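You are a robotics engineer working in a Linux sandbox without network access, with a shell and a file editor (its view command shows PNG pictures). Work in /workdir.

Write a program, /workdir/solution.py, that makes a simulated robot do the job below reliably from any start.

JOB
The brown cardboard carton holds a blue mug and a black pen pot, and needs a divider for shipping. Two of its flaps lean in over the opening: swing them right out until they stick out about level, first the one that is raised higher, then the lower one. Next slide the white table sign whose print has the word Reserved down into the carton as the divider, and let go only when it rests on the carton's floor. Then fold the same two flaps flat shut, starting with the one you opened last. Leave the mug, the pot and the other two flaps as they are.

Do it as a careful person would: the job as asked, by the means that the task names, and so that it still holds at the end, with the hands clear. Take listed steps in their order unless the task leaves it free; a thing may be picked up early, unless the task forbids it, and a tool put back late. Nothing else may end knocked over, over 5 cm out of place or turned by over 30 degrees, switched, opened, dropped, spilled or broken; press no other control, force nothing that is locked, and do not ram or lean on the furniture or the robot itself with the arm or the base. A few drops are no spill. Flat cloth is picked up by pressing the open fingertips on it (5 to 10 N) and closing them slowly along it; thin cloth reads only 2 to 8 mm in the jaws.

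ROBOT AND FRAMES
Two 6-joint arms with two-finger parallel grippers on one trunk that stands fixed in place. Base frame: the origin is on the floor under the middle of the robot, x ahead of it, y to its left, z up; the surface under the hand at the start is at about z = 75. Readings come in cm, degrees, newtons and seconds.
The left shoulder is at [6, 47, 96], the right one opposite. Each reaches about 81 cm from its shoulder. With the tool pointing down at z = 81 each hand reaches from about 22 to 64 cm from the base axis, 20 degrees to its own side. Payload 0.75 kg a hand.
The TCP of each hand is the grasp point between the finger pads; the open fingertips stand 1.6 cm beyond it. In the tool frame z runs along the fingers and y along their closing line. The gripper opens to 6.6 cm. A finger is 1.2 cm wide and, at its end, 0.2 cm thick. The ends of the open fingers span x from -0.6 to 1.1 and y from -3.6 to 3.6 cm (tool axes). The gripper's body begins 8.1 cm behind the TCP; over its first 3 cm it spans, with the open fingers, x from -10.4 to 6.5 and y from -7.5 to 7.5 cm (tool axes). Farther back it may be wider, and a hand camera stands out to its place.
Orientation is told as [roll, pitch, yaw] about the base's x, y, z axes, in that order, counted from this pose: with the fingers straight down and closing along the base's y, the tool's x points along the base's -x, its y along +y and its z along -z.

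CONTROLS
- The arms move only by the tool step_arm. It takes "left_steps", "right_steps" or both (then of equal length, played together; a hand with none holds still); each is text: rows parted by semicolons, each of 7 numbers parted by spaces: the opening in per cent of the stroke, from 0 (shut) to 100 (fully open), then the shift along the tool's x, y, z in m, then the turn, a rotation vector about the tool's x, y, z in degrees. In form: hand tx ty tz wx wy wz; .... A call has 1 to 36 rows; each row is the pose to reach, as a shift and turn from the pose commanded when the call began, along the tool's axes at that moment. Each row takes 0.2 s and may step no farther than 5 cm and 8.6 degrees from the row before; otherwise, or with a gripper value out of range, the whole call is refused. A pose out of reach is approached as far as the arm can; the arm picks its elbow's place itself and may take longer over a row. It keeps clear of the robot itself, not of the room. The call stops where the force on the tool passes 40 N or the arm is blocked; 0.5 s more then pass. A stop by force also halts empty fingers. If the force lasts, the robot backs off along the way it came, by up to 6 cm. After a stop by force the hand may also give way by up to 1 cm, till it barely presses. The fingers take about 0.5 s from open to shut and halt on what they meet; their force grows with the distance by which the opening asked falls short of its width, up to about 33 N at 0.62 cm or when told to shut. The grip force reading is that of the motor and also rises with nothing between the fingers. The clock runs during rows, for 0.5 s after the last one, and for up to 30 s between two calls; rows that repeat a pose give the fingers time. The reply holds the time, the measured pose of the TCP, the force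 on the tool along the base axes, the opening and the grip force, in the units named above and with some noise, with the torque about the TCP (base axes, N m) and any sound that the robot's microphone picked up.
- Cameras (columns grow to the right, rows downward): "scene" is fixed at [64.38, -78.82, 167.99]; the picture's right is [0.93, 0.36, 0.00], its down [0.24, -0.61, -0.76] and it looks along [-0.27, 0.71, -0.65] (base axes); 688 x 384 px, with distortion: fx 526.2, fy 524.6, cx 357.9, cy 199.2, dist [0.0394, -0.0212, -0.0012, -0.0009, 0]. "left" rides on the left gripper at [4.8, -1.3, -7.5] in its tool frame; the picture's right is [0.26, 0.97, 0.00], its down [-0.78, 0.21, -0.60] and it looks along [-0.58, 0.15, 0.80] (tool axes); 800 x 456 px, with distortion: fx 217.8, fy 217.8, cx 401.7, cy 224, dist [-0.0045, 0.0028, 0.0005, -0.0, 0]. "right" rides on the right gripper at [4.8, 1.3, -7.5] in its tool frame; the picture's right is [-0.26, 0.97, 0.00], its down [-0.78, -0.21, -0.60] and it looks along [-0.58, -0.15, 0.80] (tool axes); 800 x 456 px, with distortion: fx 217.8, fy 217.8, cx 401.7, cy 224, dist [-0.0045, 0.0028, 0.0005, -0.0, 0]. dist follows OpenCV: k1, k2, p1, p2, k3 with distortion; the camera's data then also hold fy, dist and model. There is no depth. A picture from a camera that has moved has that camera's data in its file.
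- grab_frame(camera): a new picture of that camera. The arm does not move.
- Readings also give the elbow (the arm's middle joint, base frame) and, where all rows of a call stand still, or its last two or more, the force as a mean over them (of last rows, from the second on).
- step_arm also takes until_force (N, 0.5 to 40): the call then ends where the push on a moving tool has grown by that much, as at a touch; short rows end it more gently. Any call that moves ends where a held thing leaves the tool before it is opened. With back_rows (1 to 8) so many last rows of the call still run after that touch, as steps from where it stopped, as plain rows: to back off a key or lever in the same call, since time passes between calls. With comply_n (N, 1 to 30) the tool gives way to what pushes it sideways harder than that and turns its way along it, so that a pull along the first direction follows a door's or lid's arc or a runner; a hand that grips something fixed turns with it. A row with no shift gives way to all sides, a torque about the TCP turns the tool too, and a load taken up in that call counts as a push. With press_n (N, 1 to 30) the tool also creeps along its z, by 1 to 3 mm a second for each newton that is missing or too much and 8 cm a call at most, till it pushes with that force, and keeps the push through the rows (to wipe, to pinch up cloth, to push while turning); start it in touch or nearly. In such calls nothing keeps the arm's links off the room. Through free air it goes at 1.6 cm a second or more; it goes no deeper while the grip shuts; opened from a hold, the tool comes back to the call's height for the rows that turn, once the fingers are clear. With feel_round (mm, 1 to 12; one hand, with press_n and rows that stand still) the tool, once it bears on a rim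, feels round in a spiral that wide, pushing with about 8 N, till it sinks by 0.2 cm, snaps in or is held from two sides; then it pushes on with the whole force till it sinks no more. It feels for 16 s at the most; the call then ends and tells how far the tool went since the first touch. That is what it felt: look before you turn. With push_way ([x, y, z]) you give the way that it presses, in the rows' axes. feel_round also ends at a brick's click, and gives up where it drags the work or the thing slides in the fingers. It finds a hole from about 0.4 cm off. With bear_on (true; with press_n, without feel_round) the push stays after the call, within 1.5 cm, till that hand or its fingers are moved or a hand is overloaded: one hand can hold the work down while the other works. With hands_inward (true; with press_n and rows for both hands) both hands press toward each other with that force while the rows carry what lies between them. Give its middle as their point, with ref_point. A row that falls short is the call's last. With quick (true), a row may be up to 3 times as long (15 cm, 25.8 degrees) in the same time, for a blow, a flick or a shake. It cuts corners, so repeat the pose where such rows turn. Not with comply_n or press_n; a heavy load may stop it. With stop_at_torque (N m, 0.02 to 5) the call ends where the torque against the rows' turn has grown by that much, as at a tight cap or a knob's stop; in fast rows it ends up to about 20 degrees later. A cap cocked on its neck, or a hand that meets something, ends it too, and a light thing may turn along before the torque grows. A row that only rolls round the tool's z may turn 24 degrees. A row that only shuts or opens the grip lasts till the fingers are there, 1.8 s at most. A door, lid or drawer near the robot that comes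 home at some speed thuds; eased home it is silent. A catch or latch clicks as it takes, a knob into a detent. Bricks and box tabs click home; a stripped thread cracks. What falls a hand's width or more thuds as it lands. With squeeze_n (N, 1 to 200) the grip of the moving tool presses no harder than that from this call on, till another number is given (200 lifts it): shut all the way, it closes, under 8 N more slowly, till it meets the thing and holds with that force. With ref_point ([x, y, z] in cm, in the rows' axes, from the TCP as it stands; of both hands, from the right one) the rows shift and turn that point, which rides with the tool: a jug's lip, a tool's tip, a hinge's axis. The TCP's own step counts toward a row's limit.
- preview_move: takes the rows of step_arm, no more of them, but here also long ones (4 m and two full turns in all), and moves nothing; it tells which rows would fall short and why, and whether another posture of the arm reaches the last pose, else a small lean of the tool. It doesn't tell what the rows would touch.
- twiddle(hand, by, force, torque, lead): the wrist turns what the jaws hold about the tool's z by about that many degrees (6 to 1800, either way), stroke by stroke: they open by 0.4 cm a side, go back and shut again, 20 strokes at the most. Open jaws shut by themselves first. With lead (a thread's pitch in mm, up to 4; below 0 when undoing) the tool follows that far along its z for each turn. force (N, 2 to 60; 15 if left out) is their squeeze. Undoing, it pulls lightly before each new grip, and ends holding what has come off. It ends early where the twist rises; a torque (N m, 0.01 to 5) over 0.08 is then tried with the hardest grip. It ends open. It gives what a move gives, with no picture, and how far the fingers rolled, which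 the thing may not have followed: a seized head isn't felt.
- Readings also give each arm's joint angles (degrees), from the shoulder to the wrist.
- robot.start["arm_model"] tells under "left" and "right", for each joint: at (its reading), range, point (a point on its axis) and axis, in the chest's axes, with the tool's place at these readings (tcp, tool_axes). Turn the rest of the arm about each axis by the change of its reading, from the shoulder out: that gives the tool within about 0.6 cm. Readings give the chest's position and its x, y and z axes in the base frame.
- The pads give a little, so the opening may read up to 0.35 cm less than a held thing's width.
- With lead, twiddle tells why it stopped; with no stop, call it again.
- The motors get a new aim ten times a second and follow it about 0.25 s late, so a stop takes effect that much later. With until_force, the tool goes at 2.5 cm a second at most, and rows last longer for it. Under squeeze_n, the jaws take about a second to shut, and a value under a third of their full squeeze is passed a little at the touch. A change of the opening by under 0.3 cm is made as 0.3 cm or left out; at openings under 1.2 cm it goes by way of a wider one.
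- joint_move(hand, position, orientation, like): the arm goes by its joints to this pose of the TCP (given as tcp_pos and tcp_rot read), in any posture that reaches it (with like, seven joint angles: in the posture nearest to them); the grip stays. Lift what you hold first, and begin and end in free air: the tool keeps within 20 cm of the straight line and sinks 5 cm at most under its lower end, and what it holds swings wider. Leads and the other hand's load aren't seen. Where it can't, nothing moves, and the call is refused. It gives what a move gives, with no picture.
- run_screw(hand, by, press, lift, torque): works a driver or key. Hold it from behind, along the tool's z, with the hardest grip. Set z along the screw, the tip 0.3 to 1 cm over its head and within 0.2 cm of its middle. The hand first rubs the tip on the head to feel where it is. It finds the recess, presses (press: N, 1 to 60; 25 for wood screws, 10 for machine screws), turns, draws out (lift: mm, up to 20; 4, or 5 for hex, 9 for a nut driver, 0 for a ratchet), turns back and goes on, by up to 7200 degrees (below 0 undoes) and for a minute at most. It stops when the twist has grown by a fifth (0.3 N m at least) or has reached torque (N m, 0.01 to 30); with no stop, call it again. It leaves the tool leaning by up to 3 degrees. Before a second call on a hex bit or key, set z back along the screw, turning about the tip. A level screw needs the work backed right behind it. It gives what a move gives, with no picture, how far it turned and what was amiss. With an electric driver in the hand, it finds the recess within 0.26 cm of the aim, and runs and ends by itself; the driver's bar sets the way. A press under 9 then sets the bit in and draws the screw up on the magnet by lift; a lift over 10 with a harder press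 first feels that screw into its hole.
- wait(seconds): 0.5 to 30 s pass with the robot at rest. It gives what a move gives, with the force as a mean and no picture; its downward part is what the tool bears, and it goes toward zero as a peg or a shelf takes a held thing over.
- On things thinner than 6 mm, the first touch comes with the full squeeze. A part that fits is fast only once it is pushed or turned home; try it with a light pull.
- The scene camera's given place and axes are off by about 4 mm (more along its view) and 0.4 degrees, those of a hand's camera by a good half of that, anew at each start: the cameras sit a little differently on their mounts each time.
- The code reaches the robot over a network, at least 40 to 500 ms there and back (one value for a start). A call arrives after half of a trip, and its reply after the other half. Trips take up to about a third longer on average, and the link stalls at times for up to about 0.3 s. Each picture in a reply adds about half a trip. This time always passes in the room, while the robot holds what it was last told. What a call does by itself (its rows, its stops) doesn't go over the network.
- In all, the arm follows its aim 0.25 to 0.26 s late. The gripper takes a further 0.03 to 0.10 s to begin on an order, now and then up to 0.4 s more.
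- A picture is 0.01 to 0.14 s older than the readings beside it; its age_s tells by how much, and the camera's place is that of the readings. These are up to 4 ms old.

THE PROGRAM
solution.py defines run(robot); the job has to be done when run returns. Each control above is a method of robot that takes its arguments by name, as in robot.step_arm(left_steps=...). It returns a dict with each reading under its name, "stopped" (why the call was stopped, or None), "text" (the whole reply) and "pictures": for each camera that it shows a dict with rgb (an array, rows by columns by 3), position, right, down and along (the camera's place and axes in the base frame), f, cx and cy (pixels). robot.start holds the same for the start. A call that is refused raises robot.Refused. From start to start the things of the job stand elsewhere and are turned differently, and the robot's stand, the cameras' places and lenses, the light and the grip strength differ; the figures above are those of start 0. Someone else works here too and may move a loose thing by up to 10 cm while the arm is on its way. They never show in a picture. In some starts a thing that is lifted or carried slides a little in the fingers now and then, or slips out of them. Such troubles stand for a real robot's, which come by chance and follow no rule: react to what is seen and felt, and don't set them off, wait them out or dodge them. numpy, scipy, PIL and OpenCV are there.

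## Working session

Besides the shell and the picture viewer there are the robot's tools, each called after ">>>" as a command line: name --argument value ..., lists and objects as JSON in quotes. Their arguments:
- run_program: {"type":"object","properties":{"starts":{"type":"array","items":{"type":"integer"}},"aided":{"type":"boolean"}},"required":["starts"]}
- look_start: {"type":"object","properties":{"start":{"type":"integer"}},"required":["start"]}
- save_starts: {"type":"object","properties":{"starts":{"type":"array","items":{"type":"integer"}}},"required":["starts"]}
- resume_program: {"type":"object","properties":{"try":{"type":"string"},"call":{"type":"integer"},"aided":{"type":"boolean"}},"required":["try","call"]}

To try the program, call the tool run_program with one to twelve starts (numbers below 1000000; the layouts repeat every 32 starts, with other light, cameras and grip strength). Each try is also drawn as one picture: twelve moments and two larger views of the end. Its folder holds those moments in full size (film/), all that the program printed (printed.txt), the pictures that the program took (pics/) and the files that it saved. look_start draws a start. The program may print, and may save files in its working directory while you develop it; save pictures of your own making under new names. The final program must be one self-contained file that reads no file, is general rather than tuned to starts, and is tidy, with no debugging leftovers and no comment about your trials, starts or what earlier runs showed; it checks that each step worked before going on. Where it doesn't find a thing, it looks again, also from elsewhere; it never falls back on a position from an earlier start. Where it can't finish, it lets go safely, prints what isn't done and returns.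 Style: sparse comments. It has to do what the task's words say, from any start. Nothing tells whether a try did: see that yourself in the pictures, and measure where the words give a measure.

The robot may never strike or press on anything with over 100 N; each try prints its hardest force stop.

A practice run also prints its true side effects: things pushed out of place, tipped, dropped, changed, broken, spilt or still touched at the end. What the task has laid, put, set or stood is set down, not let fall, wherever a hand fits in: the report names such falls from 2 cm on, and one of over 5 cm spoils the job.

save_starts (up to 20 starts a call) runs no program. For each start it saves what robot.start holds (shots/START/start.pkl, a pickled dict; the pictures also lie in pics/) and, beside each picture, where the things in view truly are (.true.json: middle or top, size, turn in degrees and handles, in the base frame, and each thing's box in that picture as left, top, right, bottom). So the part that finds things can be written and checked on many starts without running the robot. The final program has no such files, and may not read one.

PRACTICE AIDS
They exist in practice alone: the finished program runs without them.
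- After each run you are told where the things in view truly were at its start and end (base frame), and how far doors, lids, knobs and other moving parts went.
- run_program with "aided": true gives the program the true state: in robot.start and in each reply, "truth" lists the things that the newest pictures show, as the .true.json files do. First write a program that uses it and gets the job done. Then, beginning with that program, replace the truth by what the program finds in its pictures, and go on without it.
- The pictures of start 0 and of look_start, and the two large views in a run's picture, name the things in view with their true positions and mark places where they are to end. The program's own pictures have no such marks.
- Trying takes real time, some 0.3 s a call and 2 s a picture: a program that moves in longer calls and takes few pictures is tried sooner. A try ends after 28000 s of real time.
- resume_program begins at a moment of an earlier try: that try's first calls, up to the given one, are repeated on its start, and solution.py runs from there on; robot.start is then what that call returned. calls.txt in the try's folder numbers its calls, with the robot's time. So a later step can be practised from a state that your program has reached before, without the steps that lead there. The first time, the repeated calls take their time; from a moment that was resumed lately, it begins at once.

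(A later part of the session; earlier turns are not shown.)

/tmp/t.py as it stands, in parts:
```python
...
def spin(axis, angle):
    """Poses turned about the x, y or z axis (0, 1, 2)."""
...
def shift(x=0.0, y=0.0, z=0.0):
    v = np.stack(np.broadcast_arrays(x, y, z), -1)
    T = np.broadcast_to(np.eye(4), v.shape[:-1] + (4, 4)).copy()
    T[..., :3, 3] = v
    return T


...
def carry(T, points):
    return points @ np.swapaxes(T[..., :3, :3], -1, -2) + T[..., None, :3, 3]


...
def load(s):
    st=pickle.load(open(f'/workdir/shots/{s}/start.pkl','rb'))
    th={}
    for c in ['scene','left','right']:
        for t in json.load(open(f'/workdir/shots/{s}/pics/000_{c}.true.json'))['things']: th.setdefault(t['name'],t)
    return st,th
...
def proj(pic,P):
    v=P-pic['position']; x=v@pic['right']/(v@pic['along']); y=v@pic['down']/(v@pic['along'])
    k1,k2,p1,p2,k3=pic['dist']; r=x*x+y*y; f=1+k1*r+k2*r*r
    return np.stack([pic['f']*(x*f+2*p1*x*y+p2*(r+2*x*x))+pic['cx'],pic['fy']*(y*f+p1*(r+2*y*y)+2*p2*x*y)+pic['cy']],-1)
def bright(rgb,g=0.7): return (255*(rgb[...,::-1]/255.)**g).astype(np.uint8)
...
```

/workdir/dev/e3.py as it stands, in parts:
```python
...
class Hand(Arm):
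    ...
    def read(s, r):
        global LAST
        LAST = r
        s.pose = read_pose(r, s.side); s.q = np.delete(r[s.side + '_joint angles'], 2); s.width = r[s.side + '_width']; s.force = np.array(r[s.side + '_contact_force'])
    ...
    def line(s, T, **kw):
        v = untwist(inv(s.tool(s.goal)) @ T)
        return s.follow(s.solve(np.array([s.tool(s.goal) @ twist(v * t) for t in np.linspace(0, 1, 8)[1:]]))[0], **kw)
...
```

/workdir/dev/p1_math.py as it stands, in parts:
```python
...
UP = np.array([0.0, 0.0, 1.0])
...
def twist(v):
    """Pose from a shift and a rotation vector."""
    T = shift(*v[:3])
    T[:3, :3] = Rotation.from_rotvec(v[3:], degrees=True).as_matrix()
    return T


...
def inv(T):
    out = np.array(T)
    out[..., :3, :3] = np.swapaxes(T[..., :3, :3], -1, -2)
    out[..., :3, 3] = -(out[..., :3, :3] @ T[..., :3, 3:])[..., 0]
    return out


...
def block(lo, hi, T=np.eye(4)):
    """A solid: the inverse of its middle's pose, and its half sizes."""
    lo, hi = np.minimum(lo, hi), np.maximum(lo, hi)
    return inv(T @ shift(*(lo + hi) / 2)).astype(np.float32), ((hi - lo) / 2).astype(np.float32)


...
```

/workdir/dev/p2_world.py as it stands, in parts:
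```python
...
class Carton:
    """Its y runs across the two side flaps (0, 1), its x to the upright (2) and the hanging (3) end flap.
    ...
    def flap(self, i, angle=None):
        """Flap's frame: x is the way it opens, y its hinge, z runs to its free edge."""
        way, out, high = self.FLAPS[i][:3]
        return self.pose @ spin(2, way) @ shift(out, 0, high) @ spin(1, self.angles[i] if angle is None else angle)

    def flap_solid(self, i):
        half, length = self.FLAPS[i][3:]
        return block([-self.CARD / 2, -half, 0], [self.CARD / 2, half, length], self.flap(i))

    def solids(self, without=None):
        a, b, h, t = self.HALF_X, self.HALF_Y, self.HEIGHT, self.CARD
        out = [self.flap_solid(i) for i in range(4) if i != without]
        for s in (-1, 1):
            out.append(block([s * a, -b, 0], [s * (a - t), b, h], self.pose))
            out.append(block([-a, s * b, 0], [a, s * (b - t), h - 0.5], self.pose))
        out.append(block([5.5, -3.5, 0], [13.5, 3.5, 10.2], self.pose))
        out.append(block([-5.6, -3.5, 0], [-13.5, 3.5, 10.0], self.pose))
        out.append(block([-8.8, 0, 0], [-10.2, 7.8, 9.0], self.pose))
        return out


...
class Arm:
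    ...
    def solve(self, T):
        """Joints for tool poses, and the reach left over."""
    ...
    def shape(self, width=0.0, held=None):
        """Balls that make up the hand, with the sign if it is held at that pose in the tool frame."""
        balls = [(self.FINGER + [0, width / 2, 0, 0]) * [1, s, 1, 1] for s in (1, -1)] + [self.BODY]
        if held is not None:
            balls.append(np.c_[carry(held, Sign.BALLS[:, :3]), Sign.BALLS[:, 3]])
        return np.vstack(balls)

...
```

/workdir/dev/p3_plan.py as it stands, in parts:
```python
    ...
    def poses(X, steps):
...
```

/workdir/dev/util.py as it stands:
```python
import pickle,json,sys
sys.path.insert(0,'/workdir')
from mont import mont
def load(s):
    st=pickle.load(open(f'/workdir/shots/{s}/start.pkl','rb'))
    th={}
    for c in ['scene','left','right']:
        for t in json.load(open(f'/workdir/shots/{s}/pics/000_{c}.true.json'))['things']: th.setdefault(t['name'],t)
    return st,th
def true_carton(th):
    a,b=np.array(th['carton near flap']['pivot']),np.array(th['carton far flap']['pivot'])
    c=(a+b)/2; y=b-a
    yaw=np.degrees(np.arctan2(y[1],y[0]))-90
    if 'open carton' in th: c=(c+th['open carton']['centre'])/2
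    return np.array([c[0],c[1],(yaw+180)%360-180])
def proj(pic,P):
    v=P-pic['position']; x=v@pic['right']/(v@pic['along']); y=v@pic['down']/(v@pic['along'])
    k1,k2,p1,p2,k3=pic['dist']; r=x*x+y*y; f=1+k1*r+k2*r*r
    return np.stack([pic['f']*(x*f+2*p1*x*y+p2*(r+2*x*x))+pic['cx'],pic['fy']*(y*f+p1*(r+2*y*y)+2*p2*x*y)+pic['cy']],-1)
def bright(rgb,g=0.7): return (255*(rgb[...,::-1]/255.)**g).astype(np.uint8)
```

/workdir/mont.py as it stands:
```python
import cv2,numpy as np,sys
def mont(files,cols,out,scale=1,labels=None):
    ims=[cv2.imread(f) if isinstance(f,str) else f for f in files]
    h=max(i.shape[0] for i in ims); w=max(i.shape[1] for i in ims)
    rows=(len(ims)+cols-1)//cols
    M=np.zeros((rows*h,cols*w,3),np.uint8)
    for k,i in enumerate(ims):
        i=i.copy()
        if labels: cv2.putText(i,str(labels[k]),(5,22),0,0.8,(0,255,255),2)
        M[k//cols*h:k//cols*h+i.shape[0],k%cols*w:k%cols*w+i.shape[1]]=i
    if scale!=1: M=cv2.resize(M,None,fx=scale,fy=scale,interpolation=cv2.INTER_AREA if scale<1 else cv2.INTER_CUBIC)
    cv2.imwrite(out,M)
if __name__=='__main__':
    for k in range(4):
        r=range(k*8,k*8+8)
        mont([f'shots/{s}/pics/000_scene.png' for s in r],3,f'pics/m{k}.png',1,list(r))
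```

View /workdir/pics/o.png

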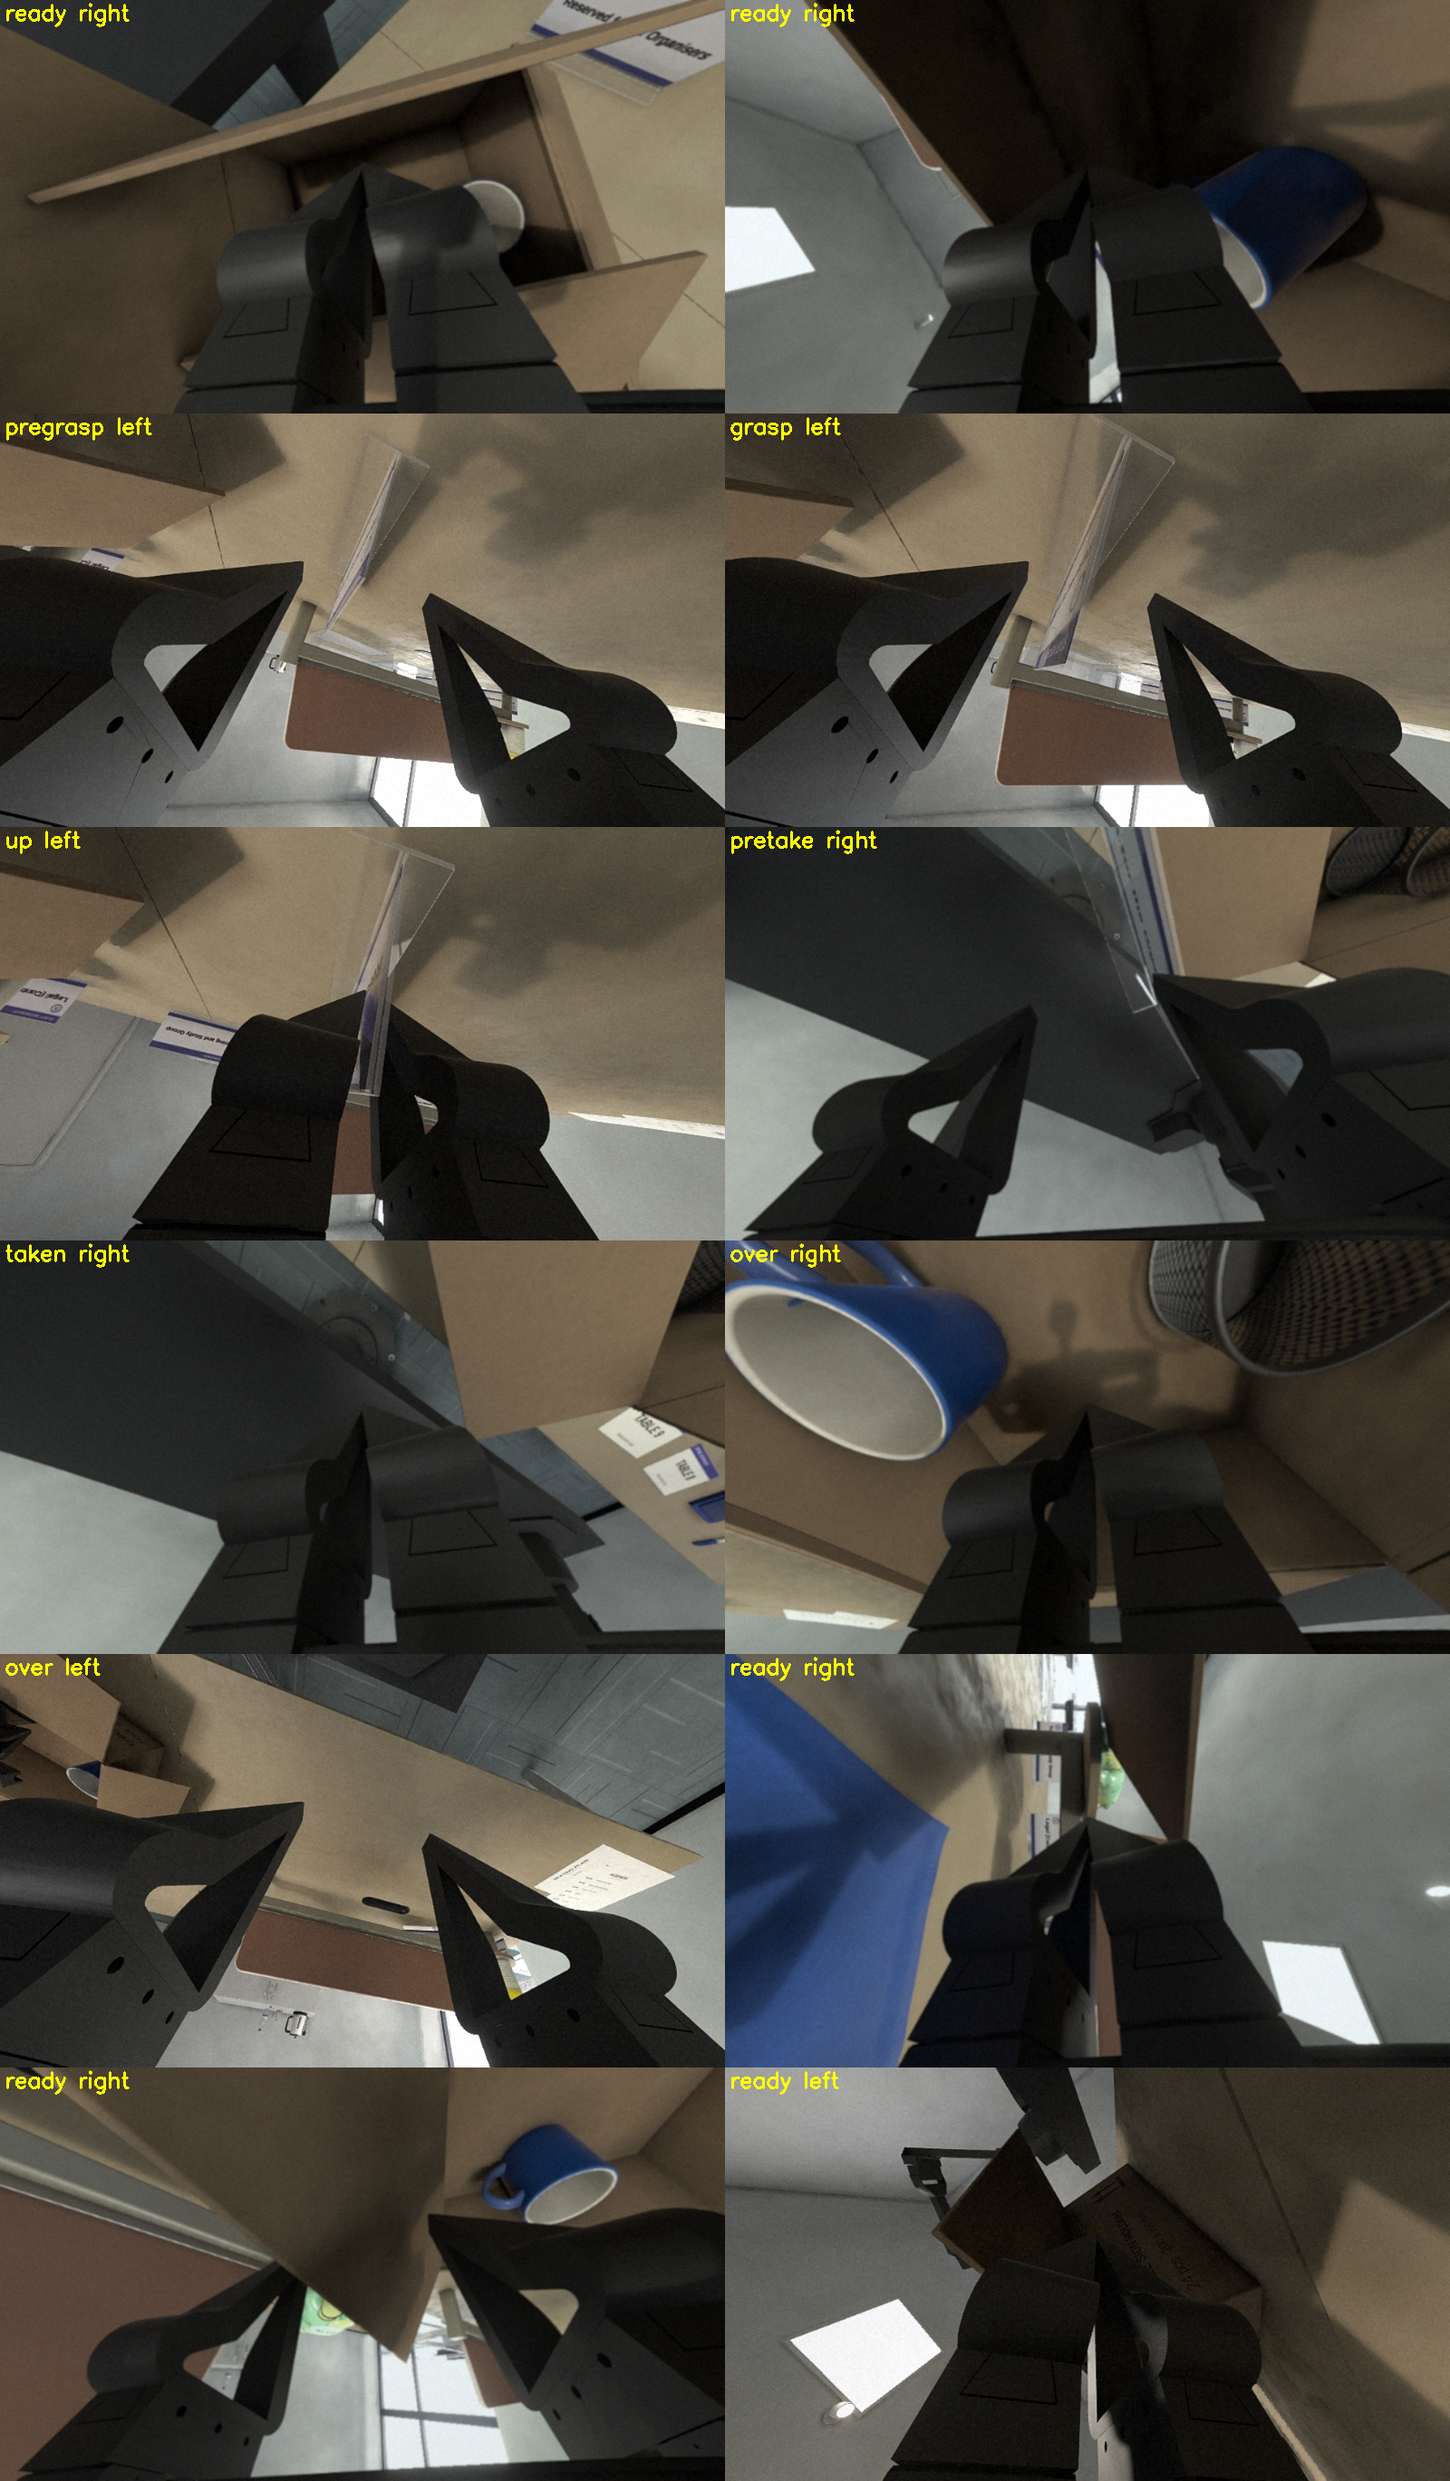

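```bash
cd /workdir; cat > dev/t8.py <<'E'
ims=[];lab=[]
for s in range(32):
    st,th=load(s)
    T=[t for t in json.load(open(f'shots/{s}/pics/000_scene.true.json'))['things'] if t['name']=='table sign']
    T+=[t for c in ('left','right') for t in json.load(open(f'shots/{s}/pics/000_{c}.true.json'))['things'] if t['name']=='table sign']
    if s==0: print(T)
    T=[t for t in T if t['centre'][0]<75]
    if not T: print(s,'none'); continue
    g=T[0]; S=shift(*g['centre'][:2],75)@spin(2,g['yaw'])
    for c in ('scene','left'):
        pic=st['pictures'][c]
        side=np.sign((np.array(pic['position'])-S[:3,3])@S[:3,1])
        u,v=np.meshgrid(np.linspace(-13,13,260)*-side,np.linspace(13,-2,150))
        P=carry(S,np.stack([u,0*u,v],-1).reshape(-1,3))
        uv=proj(pic,P).reshape(150,260,2).astype(np.float32)
        ims.append(cv2.remap(bright(pic['rgb']),uv[...,0],uv[...,1],cv2.INTER_CUBIC)); lab.append(f'{s}{c[0]}')
mont(ims,8,'pics/o.png',1,lab)
E
cat dev/p1_math.py dev/p2_world.py dev/util.py dev/t8.py > /tmp/t.py; python3 /tmp/t.py
```

```text
[{'name': 'table sign', 'centre': [38.5, 36.3, 80.4], 'size': [20.0, 5.0, 10.8], 'yaw': -94.0, 'tilt': 0, 'foot_top_z': [75.0, 85.7], 'box': [417, 132, 441, 165]}, {'name': 'table sign', 'centre': [38.5, 36.3, 80.4], 'size': [20.0, 5.0, 10.8], 'yaw': -94.0, 'tilt': 0, 'foot_top_z': [75.0, 85.7], 'box': [415, 110, 548, 189]}, {'name': 'table sign', 'centre': [38.5, 36.3, 80.4], 'size': [20.0, 5.0, 10.8], 'yaw': -94.0, 'tilt': 0, 'foot_top_z': [75.0, 85.7], 'box': [642, 39, 827, 114]}]
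```

View /workdir/pics/o.png

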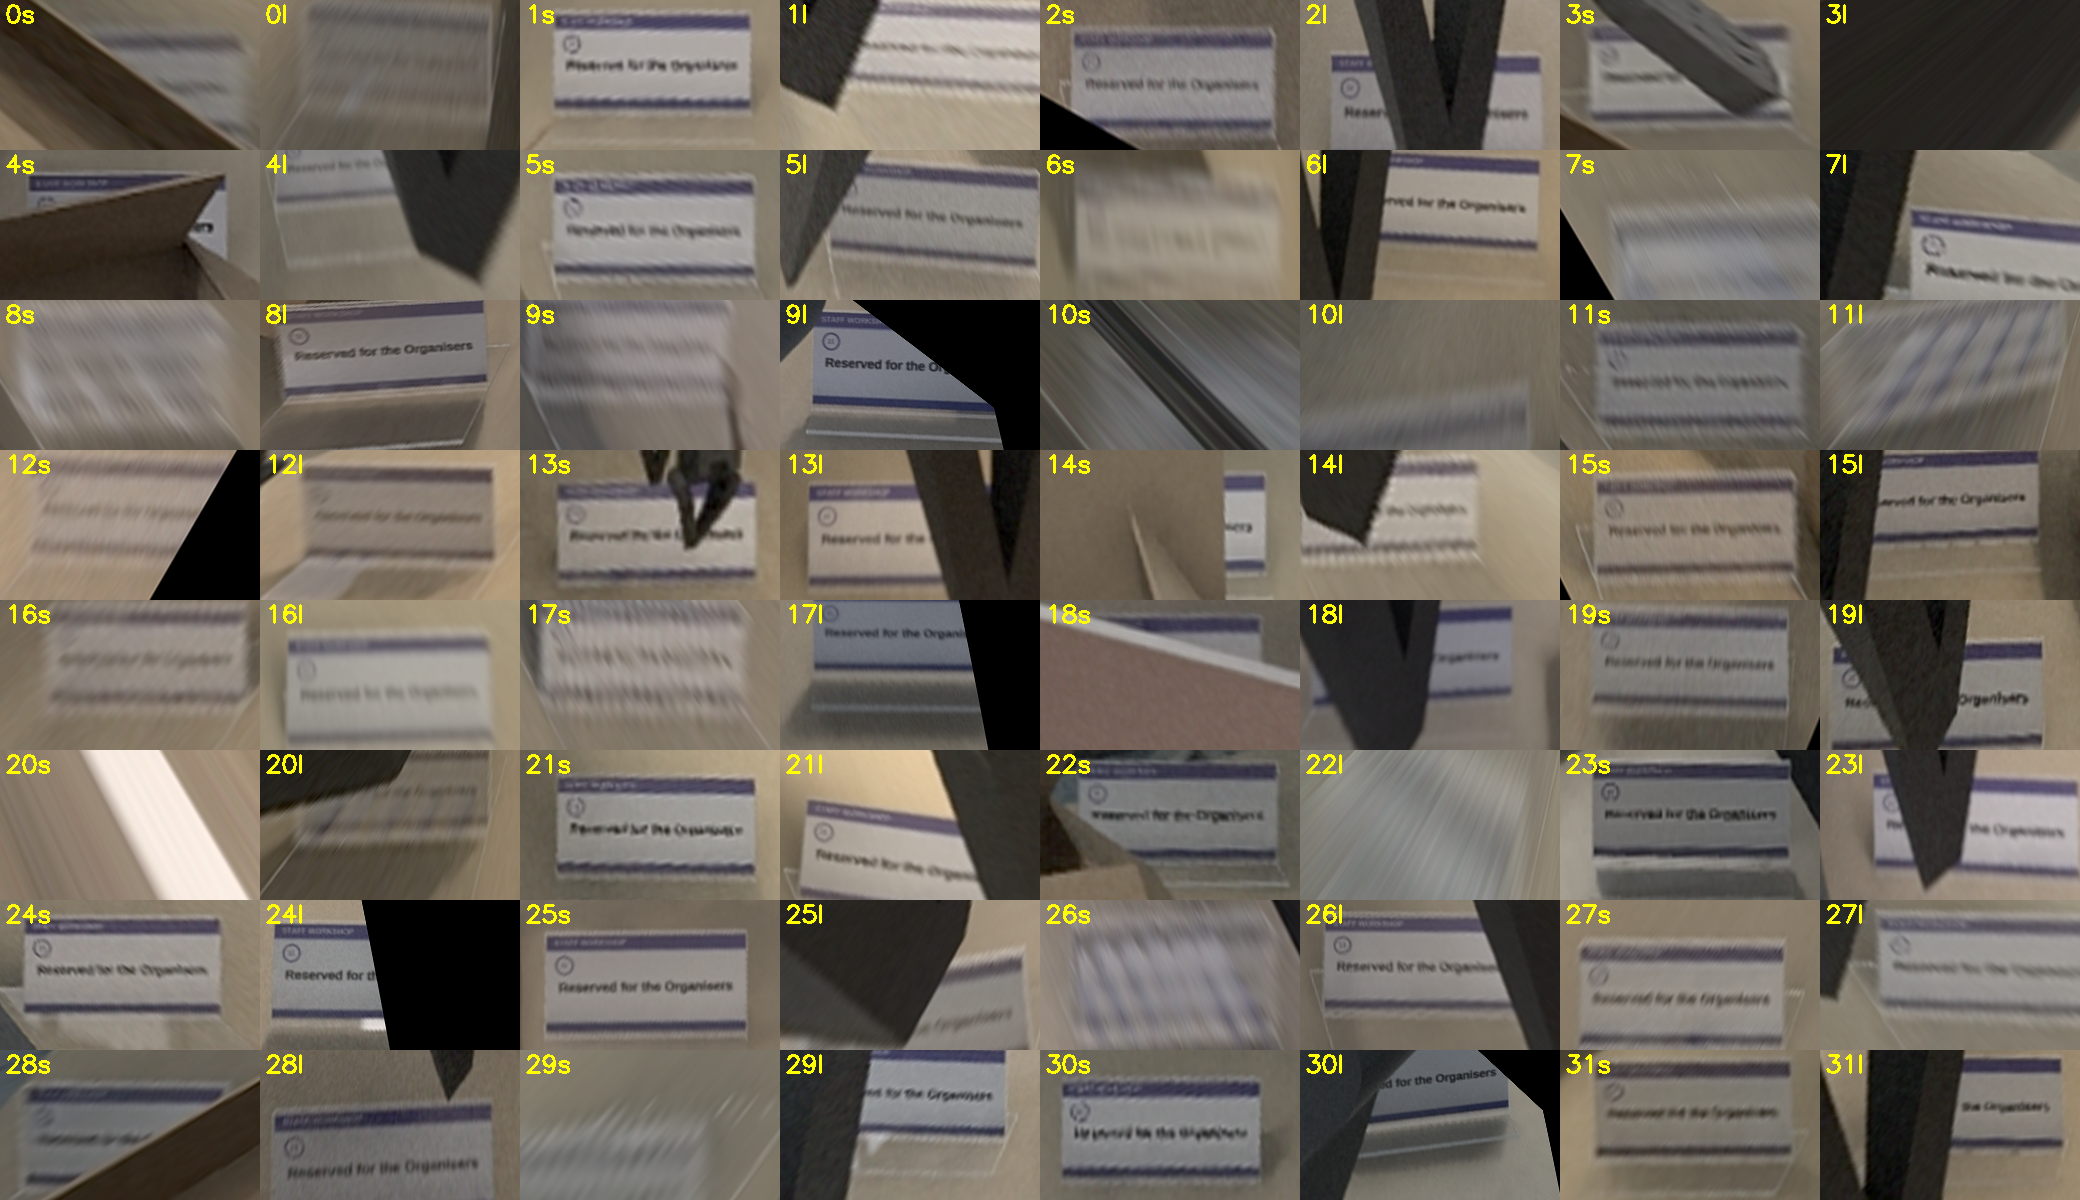

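```bash
cd /workdir; python3 - <<'E'
import cv2,numpy as np
M=cv2.imread('pics/o.png')
a=M[900:1050,520:780]; b=M[300:450,260:520]; c=M[900:1050,0:260]; d=M[1050:1200,260:520]
o=np.vstack([np.hstack([a,b]),np.hstack([c,d])])
cv2.imwrite('pics/o2.png',cv2.resize(o,None,fx=3,fy=3,interpolation=cv2.INTER_CUBIC))
print(a[25:145,130:200].mean(1).round().astype(int).tolist())
E
```

```text
[[89, 103, 114], [89, 103, 114], [91, 105, 116], [97, 110, 120], [107, 118, 128], [118, 126, 135], [125, 131, 140], [127, 130, 138], [121, 121, 128], [109, 105, 113], [96, 88, 96], [86, 74, 82], [81, 66, 74], [81, 64, 72], [83, 65, 72], [85, 66, 73], [86, 67, 73], [86, 67, 73], [86, 66, 73], [84, 65, 71], [83, 64, 71], [84, 66, 73], [89, 74, 80], [99, 87, 93], [112, 104, 109], [126, 120, 126], [136, 133, 138], [141, 140, 145], [141, 142, 148], [140, 142, 148], [139, 142, 148], [138, 142, 148], [137, 141, 148], [137, 142, 148], [138, 142, 148], [138, 142, 148], [138, 142, 148], [138, 142, 148], [138, 142, 148], [138, 143, 148], [138, 143, 149], [138, 143, 149], [138, 143, 149], [138, 143, 149], [139, 143, 149], [139, 143, 149], [139, 144, 150], [139, 144, 150], [139, 144, 150], [139, 144, 150], [139, 144, 150], [140, 144, 150], [140, 145, 151], [141, 145, 152], [141, 145, 151], [139, 143, 149], [133, 137, 143], [124, 127, 133], [111, 114, 120], [97, 101, 107], [87, 91, 97], [84, 87, 93], [85, 88, 94], [89, 93, 99], [98, 101, 107], [109, 113, 119], [123, 127, 132], [133, 137, 143], [140, 144, 150], [143, 147, 153], [143, 147, 153], [142, 146, 153], [141, 145, 152], [140, 145, 151], [140, 145, 151], [140, 144, 150], [139, 144, 150], [139, 144, 150], [138, 143, 149], [138, 143, 149], [138, 142, 148], [138, 142, 148], [137, 141, 147], [137, 141, 147], [136, 140, 146], [136, 140, 146], [135, 139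, 146], [135, 138, 145], [134, 138, 145], [134, 138, 144], [135, 138, 144], [136, 138, 144], [136, 138, 143], [135, 135, 141], [130, 128, 133], [120, 116, 120], [106, 99, 104], [93, 83, 88], [84, 71, 75], [78, 64, 68], [77, 61, 66], [76, 62, 66], [77, 65, 69], [80, 70, 76], [85, 79, 85], [93, 90, 96], [101, 101, 108], [109, 112, 119], [115, 119, 127], [118, 124, 132], [119, 125, 134], [116, 124, 132], [112, 120, 129], [105, 114, 123], [98, 108, 117], [93, 104, 113], [91, 102, 112], [91, 103, 112], [92, 104, 113], [93, 105, 115]]
```

View /workdir/pics/o2.png

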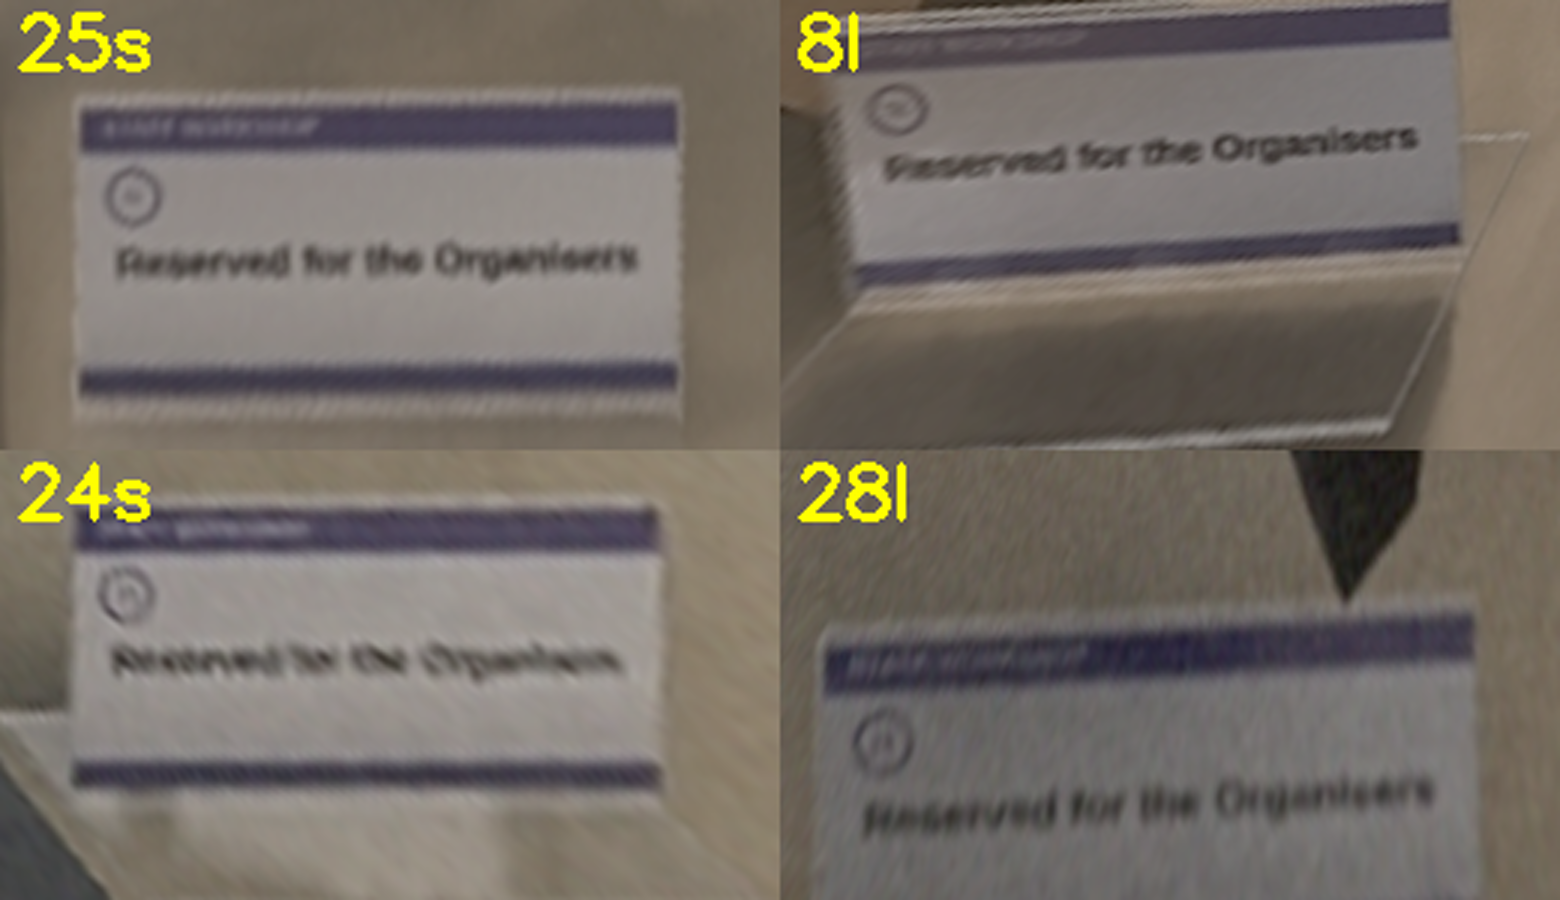

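```bash
cd /workdir; cat > dev/p4_see.py <<'E'
# ---------------------------------------------------------------- seeing

class View:
    """An undistorted picture, its camera's pose, and how far that pose may be off."""
    WAYS = 12

    def __init__(self, picture, doubt, balls=()):
        self.pose = np.eye(4)
        self.pose[:3] = np.transpose([picture[key] for key in ('right', 'down', 'along', 'position')])
        self.doubt = np.repeat(doubt, 3)
        self.focal = np.array([picture['f'], picture.get('fy', picture['f'])])
        self.middle = np.array([picture['cx'], picture['cy']])
        K = np.array([[self.focal[0], 0, self.middle[0]], [0, self.focal[1], self.middle[1]], [0, 0, 1]])
        self.size = picture['rgb'].shape[1::-1]
        maps = cv2.initUndistortRectifyMap(K, np.array(picture.get('dist', np.zeros(5))), None, K, self.size, cv2.CV_32FC1)
        self.rgb = cv2.remap(picture['rgb'], *maps, cv2.INTER_LINEAR, borderMode=cv2.BORDER_REPLICATE)
        red, green, blue = cv2.split(self.rgb.astype(np.float32) + 10)
        self.light = cv2.GaussianBlur(np.log((red + green + blue) / 3), (0, 0), 0.7)
        self.warmth = np.log(cv2.GaussianBlur(red, (0, 0), 1.1) / cv2.GaussianBlur(blue, (0, 0), 1.1))
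        self.tone = np.dstack([self.light, self.warmth])
        self.free = np.zeros(self.light.shape, np.uint8)
        self.free[3:-3, 3:-3] = 1
        self._edges = None

    def pixels(self, points, pose=None):
        local = carry(inv(self.pose if pose is None else pose).astype(points.dtype), points)
        depth = np.maximum(local[..., 2:], 0.01)
        return np.clip(local[..., :2] / depth * self.focal + self.middle, -2000, 3000), depth[..., 0]

    def nearest(self, at):
        """Row and column indices, clipped to the picture."""
        return tuple(np.clip(at[..., k] + 0.5, 0, self.size[k] - 1).astype(np.int32) for k in (1, 0))

    def sample(self, image, at):
        flat = at.reshape(-1, at.shape[-2], 2).astype(np.float32)
        return cv2.remap(image, flat, None, cv2.INTER_LINEAR, borderMode=cv2.BORDER_REPLICATE).reshape(at.shape[:-1] + image.shape[2:])

    def edges(self):
        """For each direction, how much more than by chance a straight edge runs near each pixel."""
        if self._edges is None:
            dx, dy = (cv2.Sobel(self.tone, cv2.CV_32F, *order) / 8 for order in ((1, 0), (0, 1)))
            layers = []
            for way in np.arange(self.WAYS) * np.pi / self.WAYS:
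                c, s = np.cos(way), np.sin(way)
                run, across = (cv2.line(np.zeros((13, 13), np.float32), (round(6 - n * a), round(6 - n * b)),
                                        (round(6 + n * a), round(6 + n * b)), 1.0) for n, a, b in ((6, c, s), (3, -s, c)))
                step = np.abs(cv2.filter2D(c * dy - s * dx, -1, run / run.sum()))
                step -= 2 * np.abs(cv2.filter2D(c * dx + s * dy, -1, run / run.sum()))
                step = np.maximum(step.max(-1), 0) ** 2
                strength = cv2.dilate(step / (step + 0.012 ** 2), across.astype(np.uint8))
                strength = cv2.GaussianBlur(strength, (0, 0), 1.5)
                layers.append((strength - 0.15 - 0.5 * cv2.blur(strength, (31, 31))) * self.free)
            self._edges = np.array(layers)
        return self._edges


def in_sight(points, eye, faces):
    """Which points no face hides from the eye; each face is flat along its own x."""
    clear = np.ones(np.broadcast_shapes(points.shape, eye.shape)[:-1], bool)
    for T, half in faces:
        p, e = (np.moveaxis(v.astype(np.float32) @ T[:3, :3].T + T[:3, 3], -1, 0) for v in (points, eye))
        t = p[0] / (p[0] - e[0] + 1e-6)
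        clear &= ((np.abs(p[0]) < 0.4) | (t < 0) | (t > 1)
                  | (np.abs(p[1] + t * (e[1] - p[1])) > half[1]) | (np.abs(p[2] + t * (e[2] - p[2])) > half[2]))
    return clear


def dots(lines, count):
    """Points spread along lines, and a second point a little farther along for each."""
    t = ((np.arange(count) + 0.5) / count)[:, None]
    a, b = lines[:, :1], lines[:, 1:]
    return (a + t * (b - a)).reshape(-1, 3), (a + (t + 0.01) * (b - a)).reshape(-1, 3)


def edge_score(view, poses, lines, faces, count=6):
    """How well the picture shows the lines of a thing at each of the poses."""
    points, ahead = dots(lines, count)
    cameras = (inv(poses) @ view.pose).astype(np.float32)
    at, depth = view.pixels(points.astype(np.float32), cameras)
    run = view.pixels(ahead.astype(np.float32), cameras)[0] - at
    way = np.round(np.arctan2(run[..., 1], run[..., 0]) * View.WAYS / np.pi).astype(np.int32) % View.WAYS
    length = np.minimum(np.hypot(run[..., 0], run[..., 1]) * 100, 160) / count
    seen = in_sight(points, cameras[..., None, :3, 3], faces)
    return (view.edges()[(way,) + view.nearest(at)] * length * seen).sum(-1)


def fit(outline, state, doubt, views, reaches=(9, 6, 4, 3, 2), count=10):
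    """Bring a thing's lines onto the edges in the pictures by changing its state and the cameras' poses.

    Returns the state, its remaining doubt, the cameras' poses and the share of the lines that was found.
    """
    n = len(state)
    scale = np.concatenate([doubt] + [view.doubt for view in views])
    x = np.zeros(len(scale))

    def now(x):
        v = x * scale
        return state + v[:n], [view.pose @ twist(v[n + 6 * k:n + 6 * k + 6]) for k, view in enumerate(views)]

    for reach in np.repeat(reaches, 2):
        current, cameras = now(x)
        lines, signs, faces = outline(current)
        points, ahead = dots(lines, count)
        nudged = np.array([dots(outline(current + 0.01 * step)[0], count)[0] for step in np.diag(doubt)])
        rows, errors, weights, shares = [], [], [], []
        for k, (view, camera) in enumerate(zip(views, cameras)):
            at, depth = view.pixels(points, camera)
            run = view.pixels(ahead, camera)[0] - at
            length = np.linalg.norm(run, axis=1) + 1e-9
            run /= length[:, None]
            normal = run[:, ::-1] * [-1, 1]
            seen = in_sight(points, camera[:3, 3], faces) & (view.free[view.nearest(at)] > 0) & (depth > 3)
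            offsets = np.arange(-reach - 1, reach + 1.1, 0.5)
            grid = (at[:, None, None] + offsets[:, None, None] * normal[:, None, None]
                    + np.arange(-3, 4)[:, None] * run[:, None, None])
            tone = view.sample(view.tone, grid.reshape(len(at), -1, 2)).reshape(grid.shape).mean(2)
            slope = (tone[:, 4:] - tone[:, :-4]) / 2
            offsets = offsets[2:-2]
            strength = np.linalg.norm(slope, axis=-1)
            peak = np.pad((strength[:, 1:-1] >= strength[:, 2:]) & (strength[:, 1:-1] >= strength[:, :-2]), ((0, 0), (1, 1)))
            merit = peak * strength / (strength + 0.03) * np.exp(-(offsets / reach) ** 2)
            best = merit.argmax(1)
            strength = (strength * peak)[np.arange(len(at)), best] ** 2
            found = strength / (strength + 0.012 ** 2) * seen
            J = np.zeros((len(at), len(x)))
            J[:, :n] = ((view.pixels(nudged, camera)[0] - at) * normal).sum(-1).T / 0.01
            moved = np.array([camera @ twist(0.01 * step) for step in np.diag(view.doubt)])
            J[:, n + 6 * k:n + 6 * k + 6] = ((view.pixels(points, moved)[0] - at) * normal).sum(-1).T / 0.01
            extent = np.minimum(length * 100 / count, 12) / 12
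            noise = np.hypot(0.7, 0.15 * view.focal[0] / depth)
            rows.append(J / noise[:, None])
            errors.append(offsets[best] / noise)
            weights.append(found * extent * 0.4)
            shares.append([(found * extent * (np.abs(errors[-1]) < 1.6)).sum(), (seen * extent).sum()])
        J, error, weight = np.vstack(rows), np.concatenate(errors), np.concatenate(weights)
        step = np.zeros(len(x))
        for _ in range(4):
            w = weight / (1 + ((error - J @ step) / (0.4 * reach)) ** 2) ** 2
            H = J.T @ (J * w[:, None]) + np.eye(len(x))
            step = np.linalg.solve(H, J.T @ (w * error) - x)
        x += step
    current, cameras = now(x)
    return current, np.sqrt(np.diag(np.linalg.inv(H)))[:n] * doubt, cameras, np.array(shares)


def carton_outline(state):
    carton = Carton(*state)
    a, b, h = Carton.HALF_X, Carton.HALF_Y, Carton.HEIGHT
    foot = carry(carton.pose, np.array([[a, -b, 0], [a, b, 0], [-a, b, 0], [-a, -b, 0]]))
    lines = [[p, q] for p, q in zip(foot, np.roll(foot, 1, 0))] + [[p, p + (h - 0.5) * UP] for p in foot]
    for i, (_, _, _, half, length) in enumerate(Carton.FLAPS):
        corners = carry(carton.flap(i), np.array([[0, -half, 0], [0, -half, length], [0, half, length], [0, half, 0]]))
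        lines += [[p, q] for p, q in zip(corners, np.roll(corners, 1, 0))]
    return np.array(lines), np.zeros(len(lines)), carton.faces()
E
python3 - <<'E'
import re
s=open('/workdir/dev/p2_world.py').read()
s=s.replace('''    def solids(self, without=None):
        a, b, h, t = self.HALF_X, self.HALF_Y, self.HEIGHT, self.CARD
        out = [self.flap_solid(i) for i in range(4) if i != without]
        for s in (-1, 1):
            out.append(block([s * a, -b, 0], [s * (a - t), b, h], self.pose))
            out.append(block([-a, s * b, 0], [a, s * (b - t), h - 0.5], self.pose))
''','''    def faces(self, without=None):
        """Flaps and walls, each flat along its own x."""
        out = [self.flap_solid(i) for i in range(4) if i != without]
        for way, far, high, half, _ in self.FLAPS:
            out.append(block([far - self.CARD / 2, -half - 0.2, 0], [far + self.CARD / 2, half + 0.2, high],
                             self.pose @ spin(2, way)))
        return out

    def solids(self, without=None):
        out = self.faces(without)
''')
open('/workdir/dev/p2_world.py','w').write(s)
E
cat >> dev/util.py <<'E'
def draw(view,lines,faces,pose=None,col=(0,255,0),im=None):
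    im=bright(view.rgb).copy() if im is None else im
    pose=view.pose if pose is None else pose
    P,_=dots(lines,24); at,d=view.pixels(P,pose); ok=in_sight(P,pose[:3,3],faces)&(d>2)
    for p in at[ok]: cv2.circle(im,tuple(int(round(v*16)) for v in p),10,col,-1,cv2.LINE_AA,4)
    return im
E
cat > dev/t9.py <<'E'
import time
np.set_printoptions(linewidth=200,precision=1,suppress=True)
ims=[]
for s in range(32):
    st,th=load(s); tc=true_carton(th)
    v=View(st['pictures']['scene'],(0.4,0.4))
    t0=time.time()
    A=[-35,-60,3,128]
    lines,_,faces=carton_outline([0,0,0,*A]); base=inv(Carton(0,0,0,*A).pose)
    gx,gy=[g.ravel() for g in np.meshgrid(np.arange(26,76,2.),np.arange(-52,24,2.))]
    yaws=np.arange(0,360,5.)
    sc=np.array([edge_score(v,shift(gx,gy)@spin(2,y),lines,faces) for y in yaws])
    k,j=np.unravel_index(sc.argmax(),sc.shape); g=np.array([gx[j],gy[j],yaws[k]])
    far=(np.abs((yaws-yaws[k]+180)%360-180)[:,None]>15)|(np.hypot(gx-g[0],gy-g[1])>6)
    t1=time.time()
    x,sd,cams,sh=fit(carton_outline,np.r_[g,A],np.array([3,3,6,6,6,3,3.]),[v])
    e=x[:3]-tc; e[2]=(e[2]+180)%360-180; eg=g-tc; eg[2]=(eg[2]+180)%360-180
    print(s,'coarse',eg,'score %.0f 2nd %.0f'%(sc.max(),sc[far].max()),'fit',e,x[3:],sd,sh[0],'%.1fs %.1fs'%(t1-t0,time.time()-t1),flush=True)
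    l,_,f=carton_outline(x); ims.append(draw(v,l,f,cams[0]))
mont(ims[:12],3,'pics/o.png',1,range(12))
E
cat > t.sh <<'E'
#!/bin/bash
cd /workdir; cat dev/p1_math.py dev/p2_world.py dev/p3_plan.py dev/p4_see.py dev/util.py dev/$1.py > /tmp/t_$1.py; python3 /tmp/t_$1.py "${@:2}"
E
chmod +x t.sh; ./t.sh t9
```

```text
0 coarse [-0.2  0.4 -3. ] score 652 2nd 462 fit [ 0.1  0.3 -0.4] [-35.9 -60.    3.9 127.5] [0.8 0.6 0.5 0.7 1.7 0.8 1. ] [113.1 116.6] 4.4s 0.1s
1 coarse [0.2 1.5 0.7] score 678 2nd 331 fit [ 0.1  0.3 -0.3] [-36.3 -59.7   1.7 127.5] [0.7 0.6 0.5 0.6 2.6 0.7 0.8] [121.3 132.3] 3.3s 0.1s
2 coarse [-1.1  0.5 -1. ] score 595 2nd 436 fit [-0.7 -0.3 -0.4] [-36.1 -60.6   2.5 127.9] [0.7 0.6 0.5 0.7 1.7 0.7 1.1] [110.8 117. ] 3.3s 0.1s
3 coarse [ 0.2 -0.5 -1.7] score 705 2nd 351 fit [-0.2 -0.1 -0.1] [-36.1 -60.4   2.2 127.3] [0.8 0.7 0.5 0.7 1.7 0.7 0.9] [114.  120.9] 3.5s 0.1s
4 coarse [-1.   0.7  2. ] score 604 2nd 346 fit [-0.3  0.   0.3] [-36.4 -60.7   2.3 127.4] [0.7 0.5 0.5 0.7 1.6 0.7 0.8] [120.6 129.9] 3.3s 0.1s
5 coarse [-0.2  0.6 -1.9] score 727 2nd 352 fit [-0.   0.  -0.3] [-36.2 -61.1   3.2 127.7] [0.6 0.7 0.5 0.6 2.  0.9 1.4] [117.9 123.5] 3.2s 0.1s
6 coarse [-0.6 -1.6 -1.8] score 437 2nd 270 fit [ 0.1 -0.5 -0.1] [-36.6 -61.5   1.8 128.2] [0.8 0.8 0.5 0.8 3.2 1.  2. ] [77.6 91.6] 3.3s 0.1s
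7 coarse [0.8 1.4 1. ] score 663 2nd 320 fit [-0.2  0.2  0.2] [-36.8 -62.1   2.6 127.1] [0.7 0.7 0.5 0.8 1.7 0.7 1. ] [100.8 109. ] 3.3s 0.1s
8 coarse [ 0.2 -1.   0. ] score 721 2nd 284 fit [-0.1 -0.3 -0.4] [-36.4 -59.8   3.  127.9] [0.6 0.7 0.5 0.5 1.8 0.7 1.5] [125.4 130.3] 3.8s 0.2s
9 coarse [-1.1  1.7 -2.3] score 704 2nd 415 fit [-1.7  1.6 -0.6] [-30.8 -60.1   1.8 126. ] [0.7 0.8 0.5 0.6 3.5 0.8 1.1] [102.  138.7] 4.0s 0.3s
10 coarse [-0.3  0.8 -0.6] score 863 2nd 699 fit [-0.   0.8 -0.1] [-36.  -62.6   1.9 127.1] [0.7 0.5 0.5 0.5 2.6 0.6 0.8] [132.9 144.6] 3.9s 0.1s
11 coarse [ 0.4  0.7 -2.6] score 581 2nd 352 fit [ 0.   0.6 -0.2] [-36.2 -59.7   1.8 128.2] [0.6 0.6 0.5 0.6 1.3 0.7 2.9] [102.7 112. ] 4.8s 0.2s
12 coarse [-2.3 -2.1 -3. ] score 550 2nd 313 fit [-1.1 -1.2 -0.2] [-35.9 -59.3   2.8 127.7] [0.8 0.7 0.5 0.7 1.4 0.9 1.4] [ 98.5 108.5] 5.0s 0.3s
13 coarse [ 0.4 -0.1 -1.7] score 480 2nd 264 fit [ 0.1 -0.2  0.1] [-36.5 -60.9   1.5 127.9] [0.9 0.9 0.5 0.8 2.  1.4 2.8] [83.6 99.8] 5.9s 0.2s
14 coarse [-0.2 -0.3  0.8] score 868 2nd 259 fit [-0.5  0.7  0.2] [-36.  -60.6   1.1 128.8] [0.7 0.5 0.5 0.5 1.  1.  1.9] [116.  122.8] 5.4s 0.3s
15 coarse [0.3 0.5 0.6] score 567 2nd 398 fit [ 0.2 -0.1 -0.1] [-35.6 -57.7   1.8 127.3] [0.7 0.7 0.5 0.7 2.2 0.8 1.1] [ 98.5 119.9] 5.1s 0.1s
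16 coarse [-0.1  0.7  1.4] score 679 2nd 304 fit [ 0.4  0.2 -0.3] [-36.  -61.    2.9 127.8] [0.6 0.6 0.5 0.7 1.1 1.  1.8] [103.2 110.7] 4.5s 0.1s
17 coarse [0.6 1.2 2.4] score 552 2nd 446 fit [ 0.3  0.3 -0.1] [-35.1 -60.5   2.9 128.8] [0.6 0.7 0.5 0.5 3.6 0.7 1.4] [107.9 126.7] 4.8s 0.1s
18 coarse [-0.4 -0.5 -3. ] score 496 2nd 349 fit [-0.1 -0.7  0.1] [-36.3 -58.5   1.5 127. ] [0.7 0.9 0.5 0.7 1.5 0.8 1.3] [ 87.8 112.7] 4.6s 0.3s
19 coarse [-0.8 -1.3 -0. ] score 637 2nd 321 fit [-0.3 -0.6  0.1] [-35.9 -59.5   2.1 126.3] [0.7 0.6 0.5 0.6 2.7 0.7 0.9] [110.2 129.4] 3.7s 0.1s
20 coarse [-0.2 -0.3 -0.8] score 499 2nd 370 fit [-0.6 -0.   0.2] [-35.9 -60.9   4.6 127.7] [0.9 0.8 0.6 0.8 1.9 0.8 1.2] [79.6 94. ] 3.4s 0.1s
21 coarse [ 0.8  0.9 -1.6] score 741 2nd 375 fit [ 0.4  0.3 -0.2] [-36.2 -60.    1.5 127.5] [0.7 0.6 0.5 0.6 2.6 0.6 0.8] [130.5 137.3] 3.2s 0.1s
22 coarse [-1.7  1.6 -2.9] score 705 2nd 377 fit [-0.4  0.9 -0.4] [-33.6 -59.2   1.9 126.8] [0.5 0.6 0.5 0.7 1.4 0.6 0.8] [122.8 131.6] 4.0s 0.1s
23 coarse [-0.9 -1.6 -0.2] score 616 2nd 325 fit [-0.2 -0.3  0.3] [-35.3 -58.8   2.3 126.8] [0.9 0.7 0.5 0.7 2.  0.8 1. ] [ 97.4 111.6] 3.4s 0.1s
24 coarse [-0.8  0.5  0.4] score 582 2nd 384 fit [ 0.2  0.5 -0.4] [-35.8 -59.    3.2 128.2] [0.6 0.8 0.5 0.8 1.3 0.7 0.9] [ 97.7 123.7] 3.4s 0.1s
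25 coarse [ 1.4  0.4 -1.8] score 769 2nd 423 fit [ 0.4 -0.5  0.2] [-35.4 -63.    3.  128.2] [0.6 0.7 0.5 0.6 1.3 0.7 1. ] [124.  137.1] 3.3s 0.1s
26 coarse [0.8 1.  3.5] score 413 2nd 343 fit [0.2 0.3 0.6] [-35.8 -59.9   3.5 127.5] [0.9 0.8 0.6 0.9 1.6 0.9 1.1] [65.6 81.2] 3.2s 0.1s
27 coarse [ 0.   2.1 -0. ] score 428 2nd 342 fit [-0.3  1.2 -0.1] [-35.5 -57.4   1.9 128.3] [0.8 0.7 0.6 0.8 2.  0.9 2. ] [75.8 97.6] 3.3s 0.1s
28 coarse [-0.7 -0.2  1.6] score 661 2nd 374 fit [-0.1 -0.3 -0.1] [-35.4 -58.7   3.9 127.6] [0.8 0.6 0.5 0.7 1.6 0.7 0.9] [110.  112.8] 4.2s 0.1s
29 coarse [-1.2  0.1  3.3] score 633 2nd 271 fit [-1.3 -0.2  0.6] [-35.8 -60.9   3.1 127.8] [0.8 0.7 0.5 0.6 2.9 0.7 0.9] [111.8 123.7] 3.6s 0.1s
30 coarse [-0.9 -1.6 -2. ] score 620 2nd 413 fit [-0.5 -1.2 -0. ] [-36.4 -60.4   7.9 128. ] [0.7 0.8 0.5 0.6 3.3 0.8 0.9] [108.8 128.9] 6.2s 0.2s
31 coarse [-0.3 -1.1 -0.1] score 411 2nd 329 fit [-0.9 -1.1  0.3] [-36.3 -59.4   2.2 127.9] [1.2 1.2 0.7 1.1 2.  1.2 1.6] [66.3 72.8] 6.2s 0.2s
```

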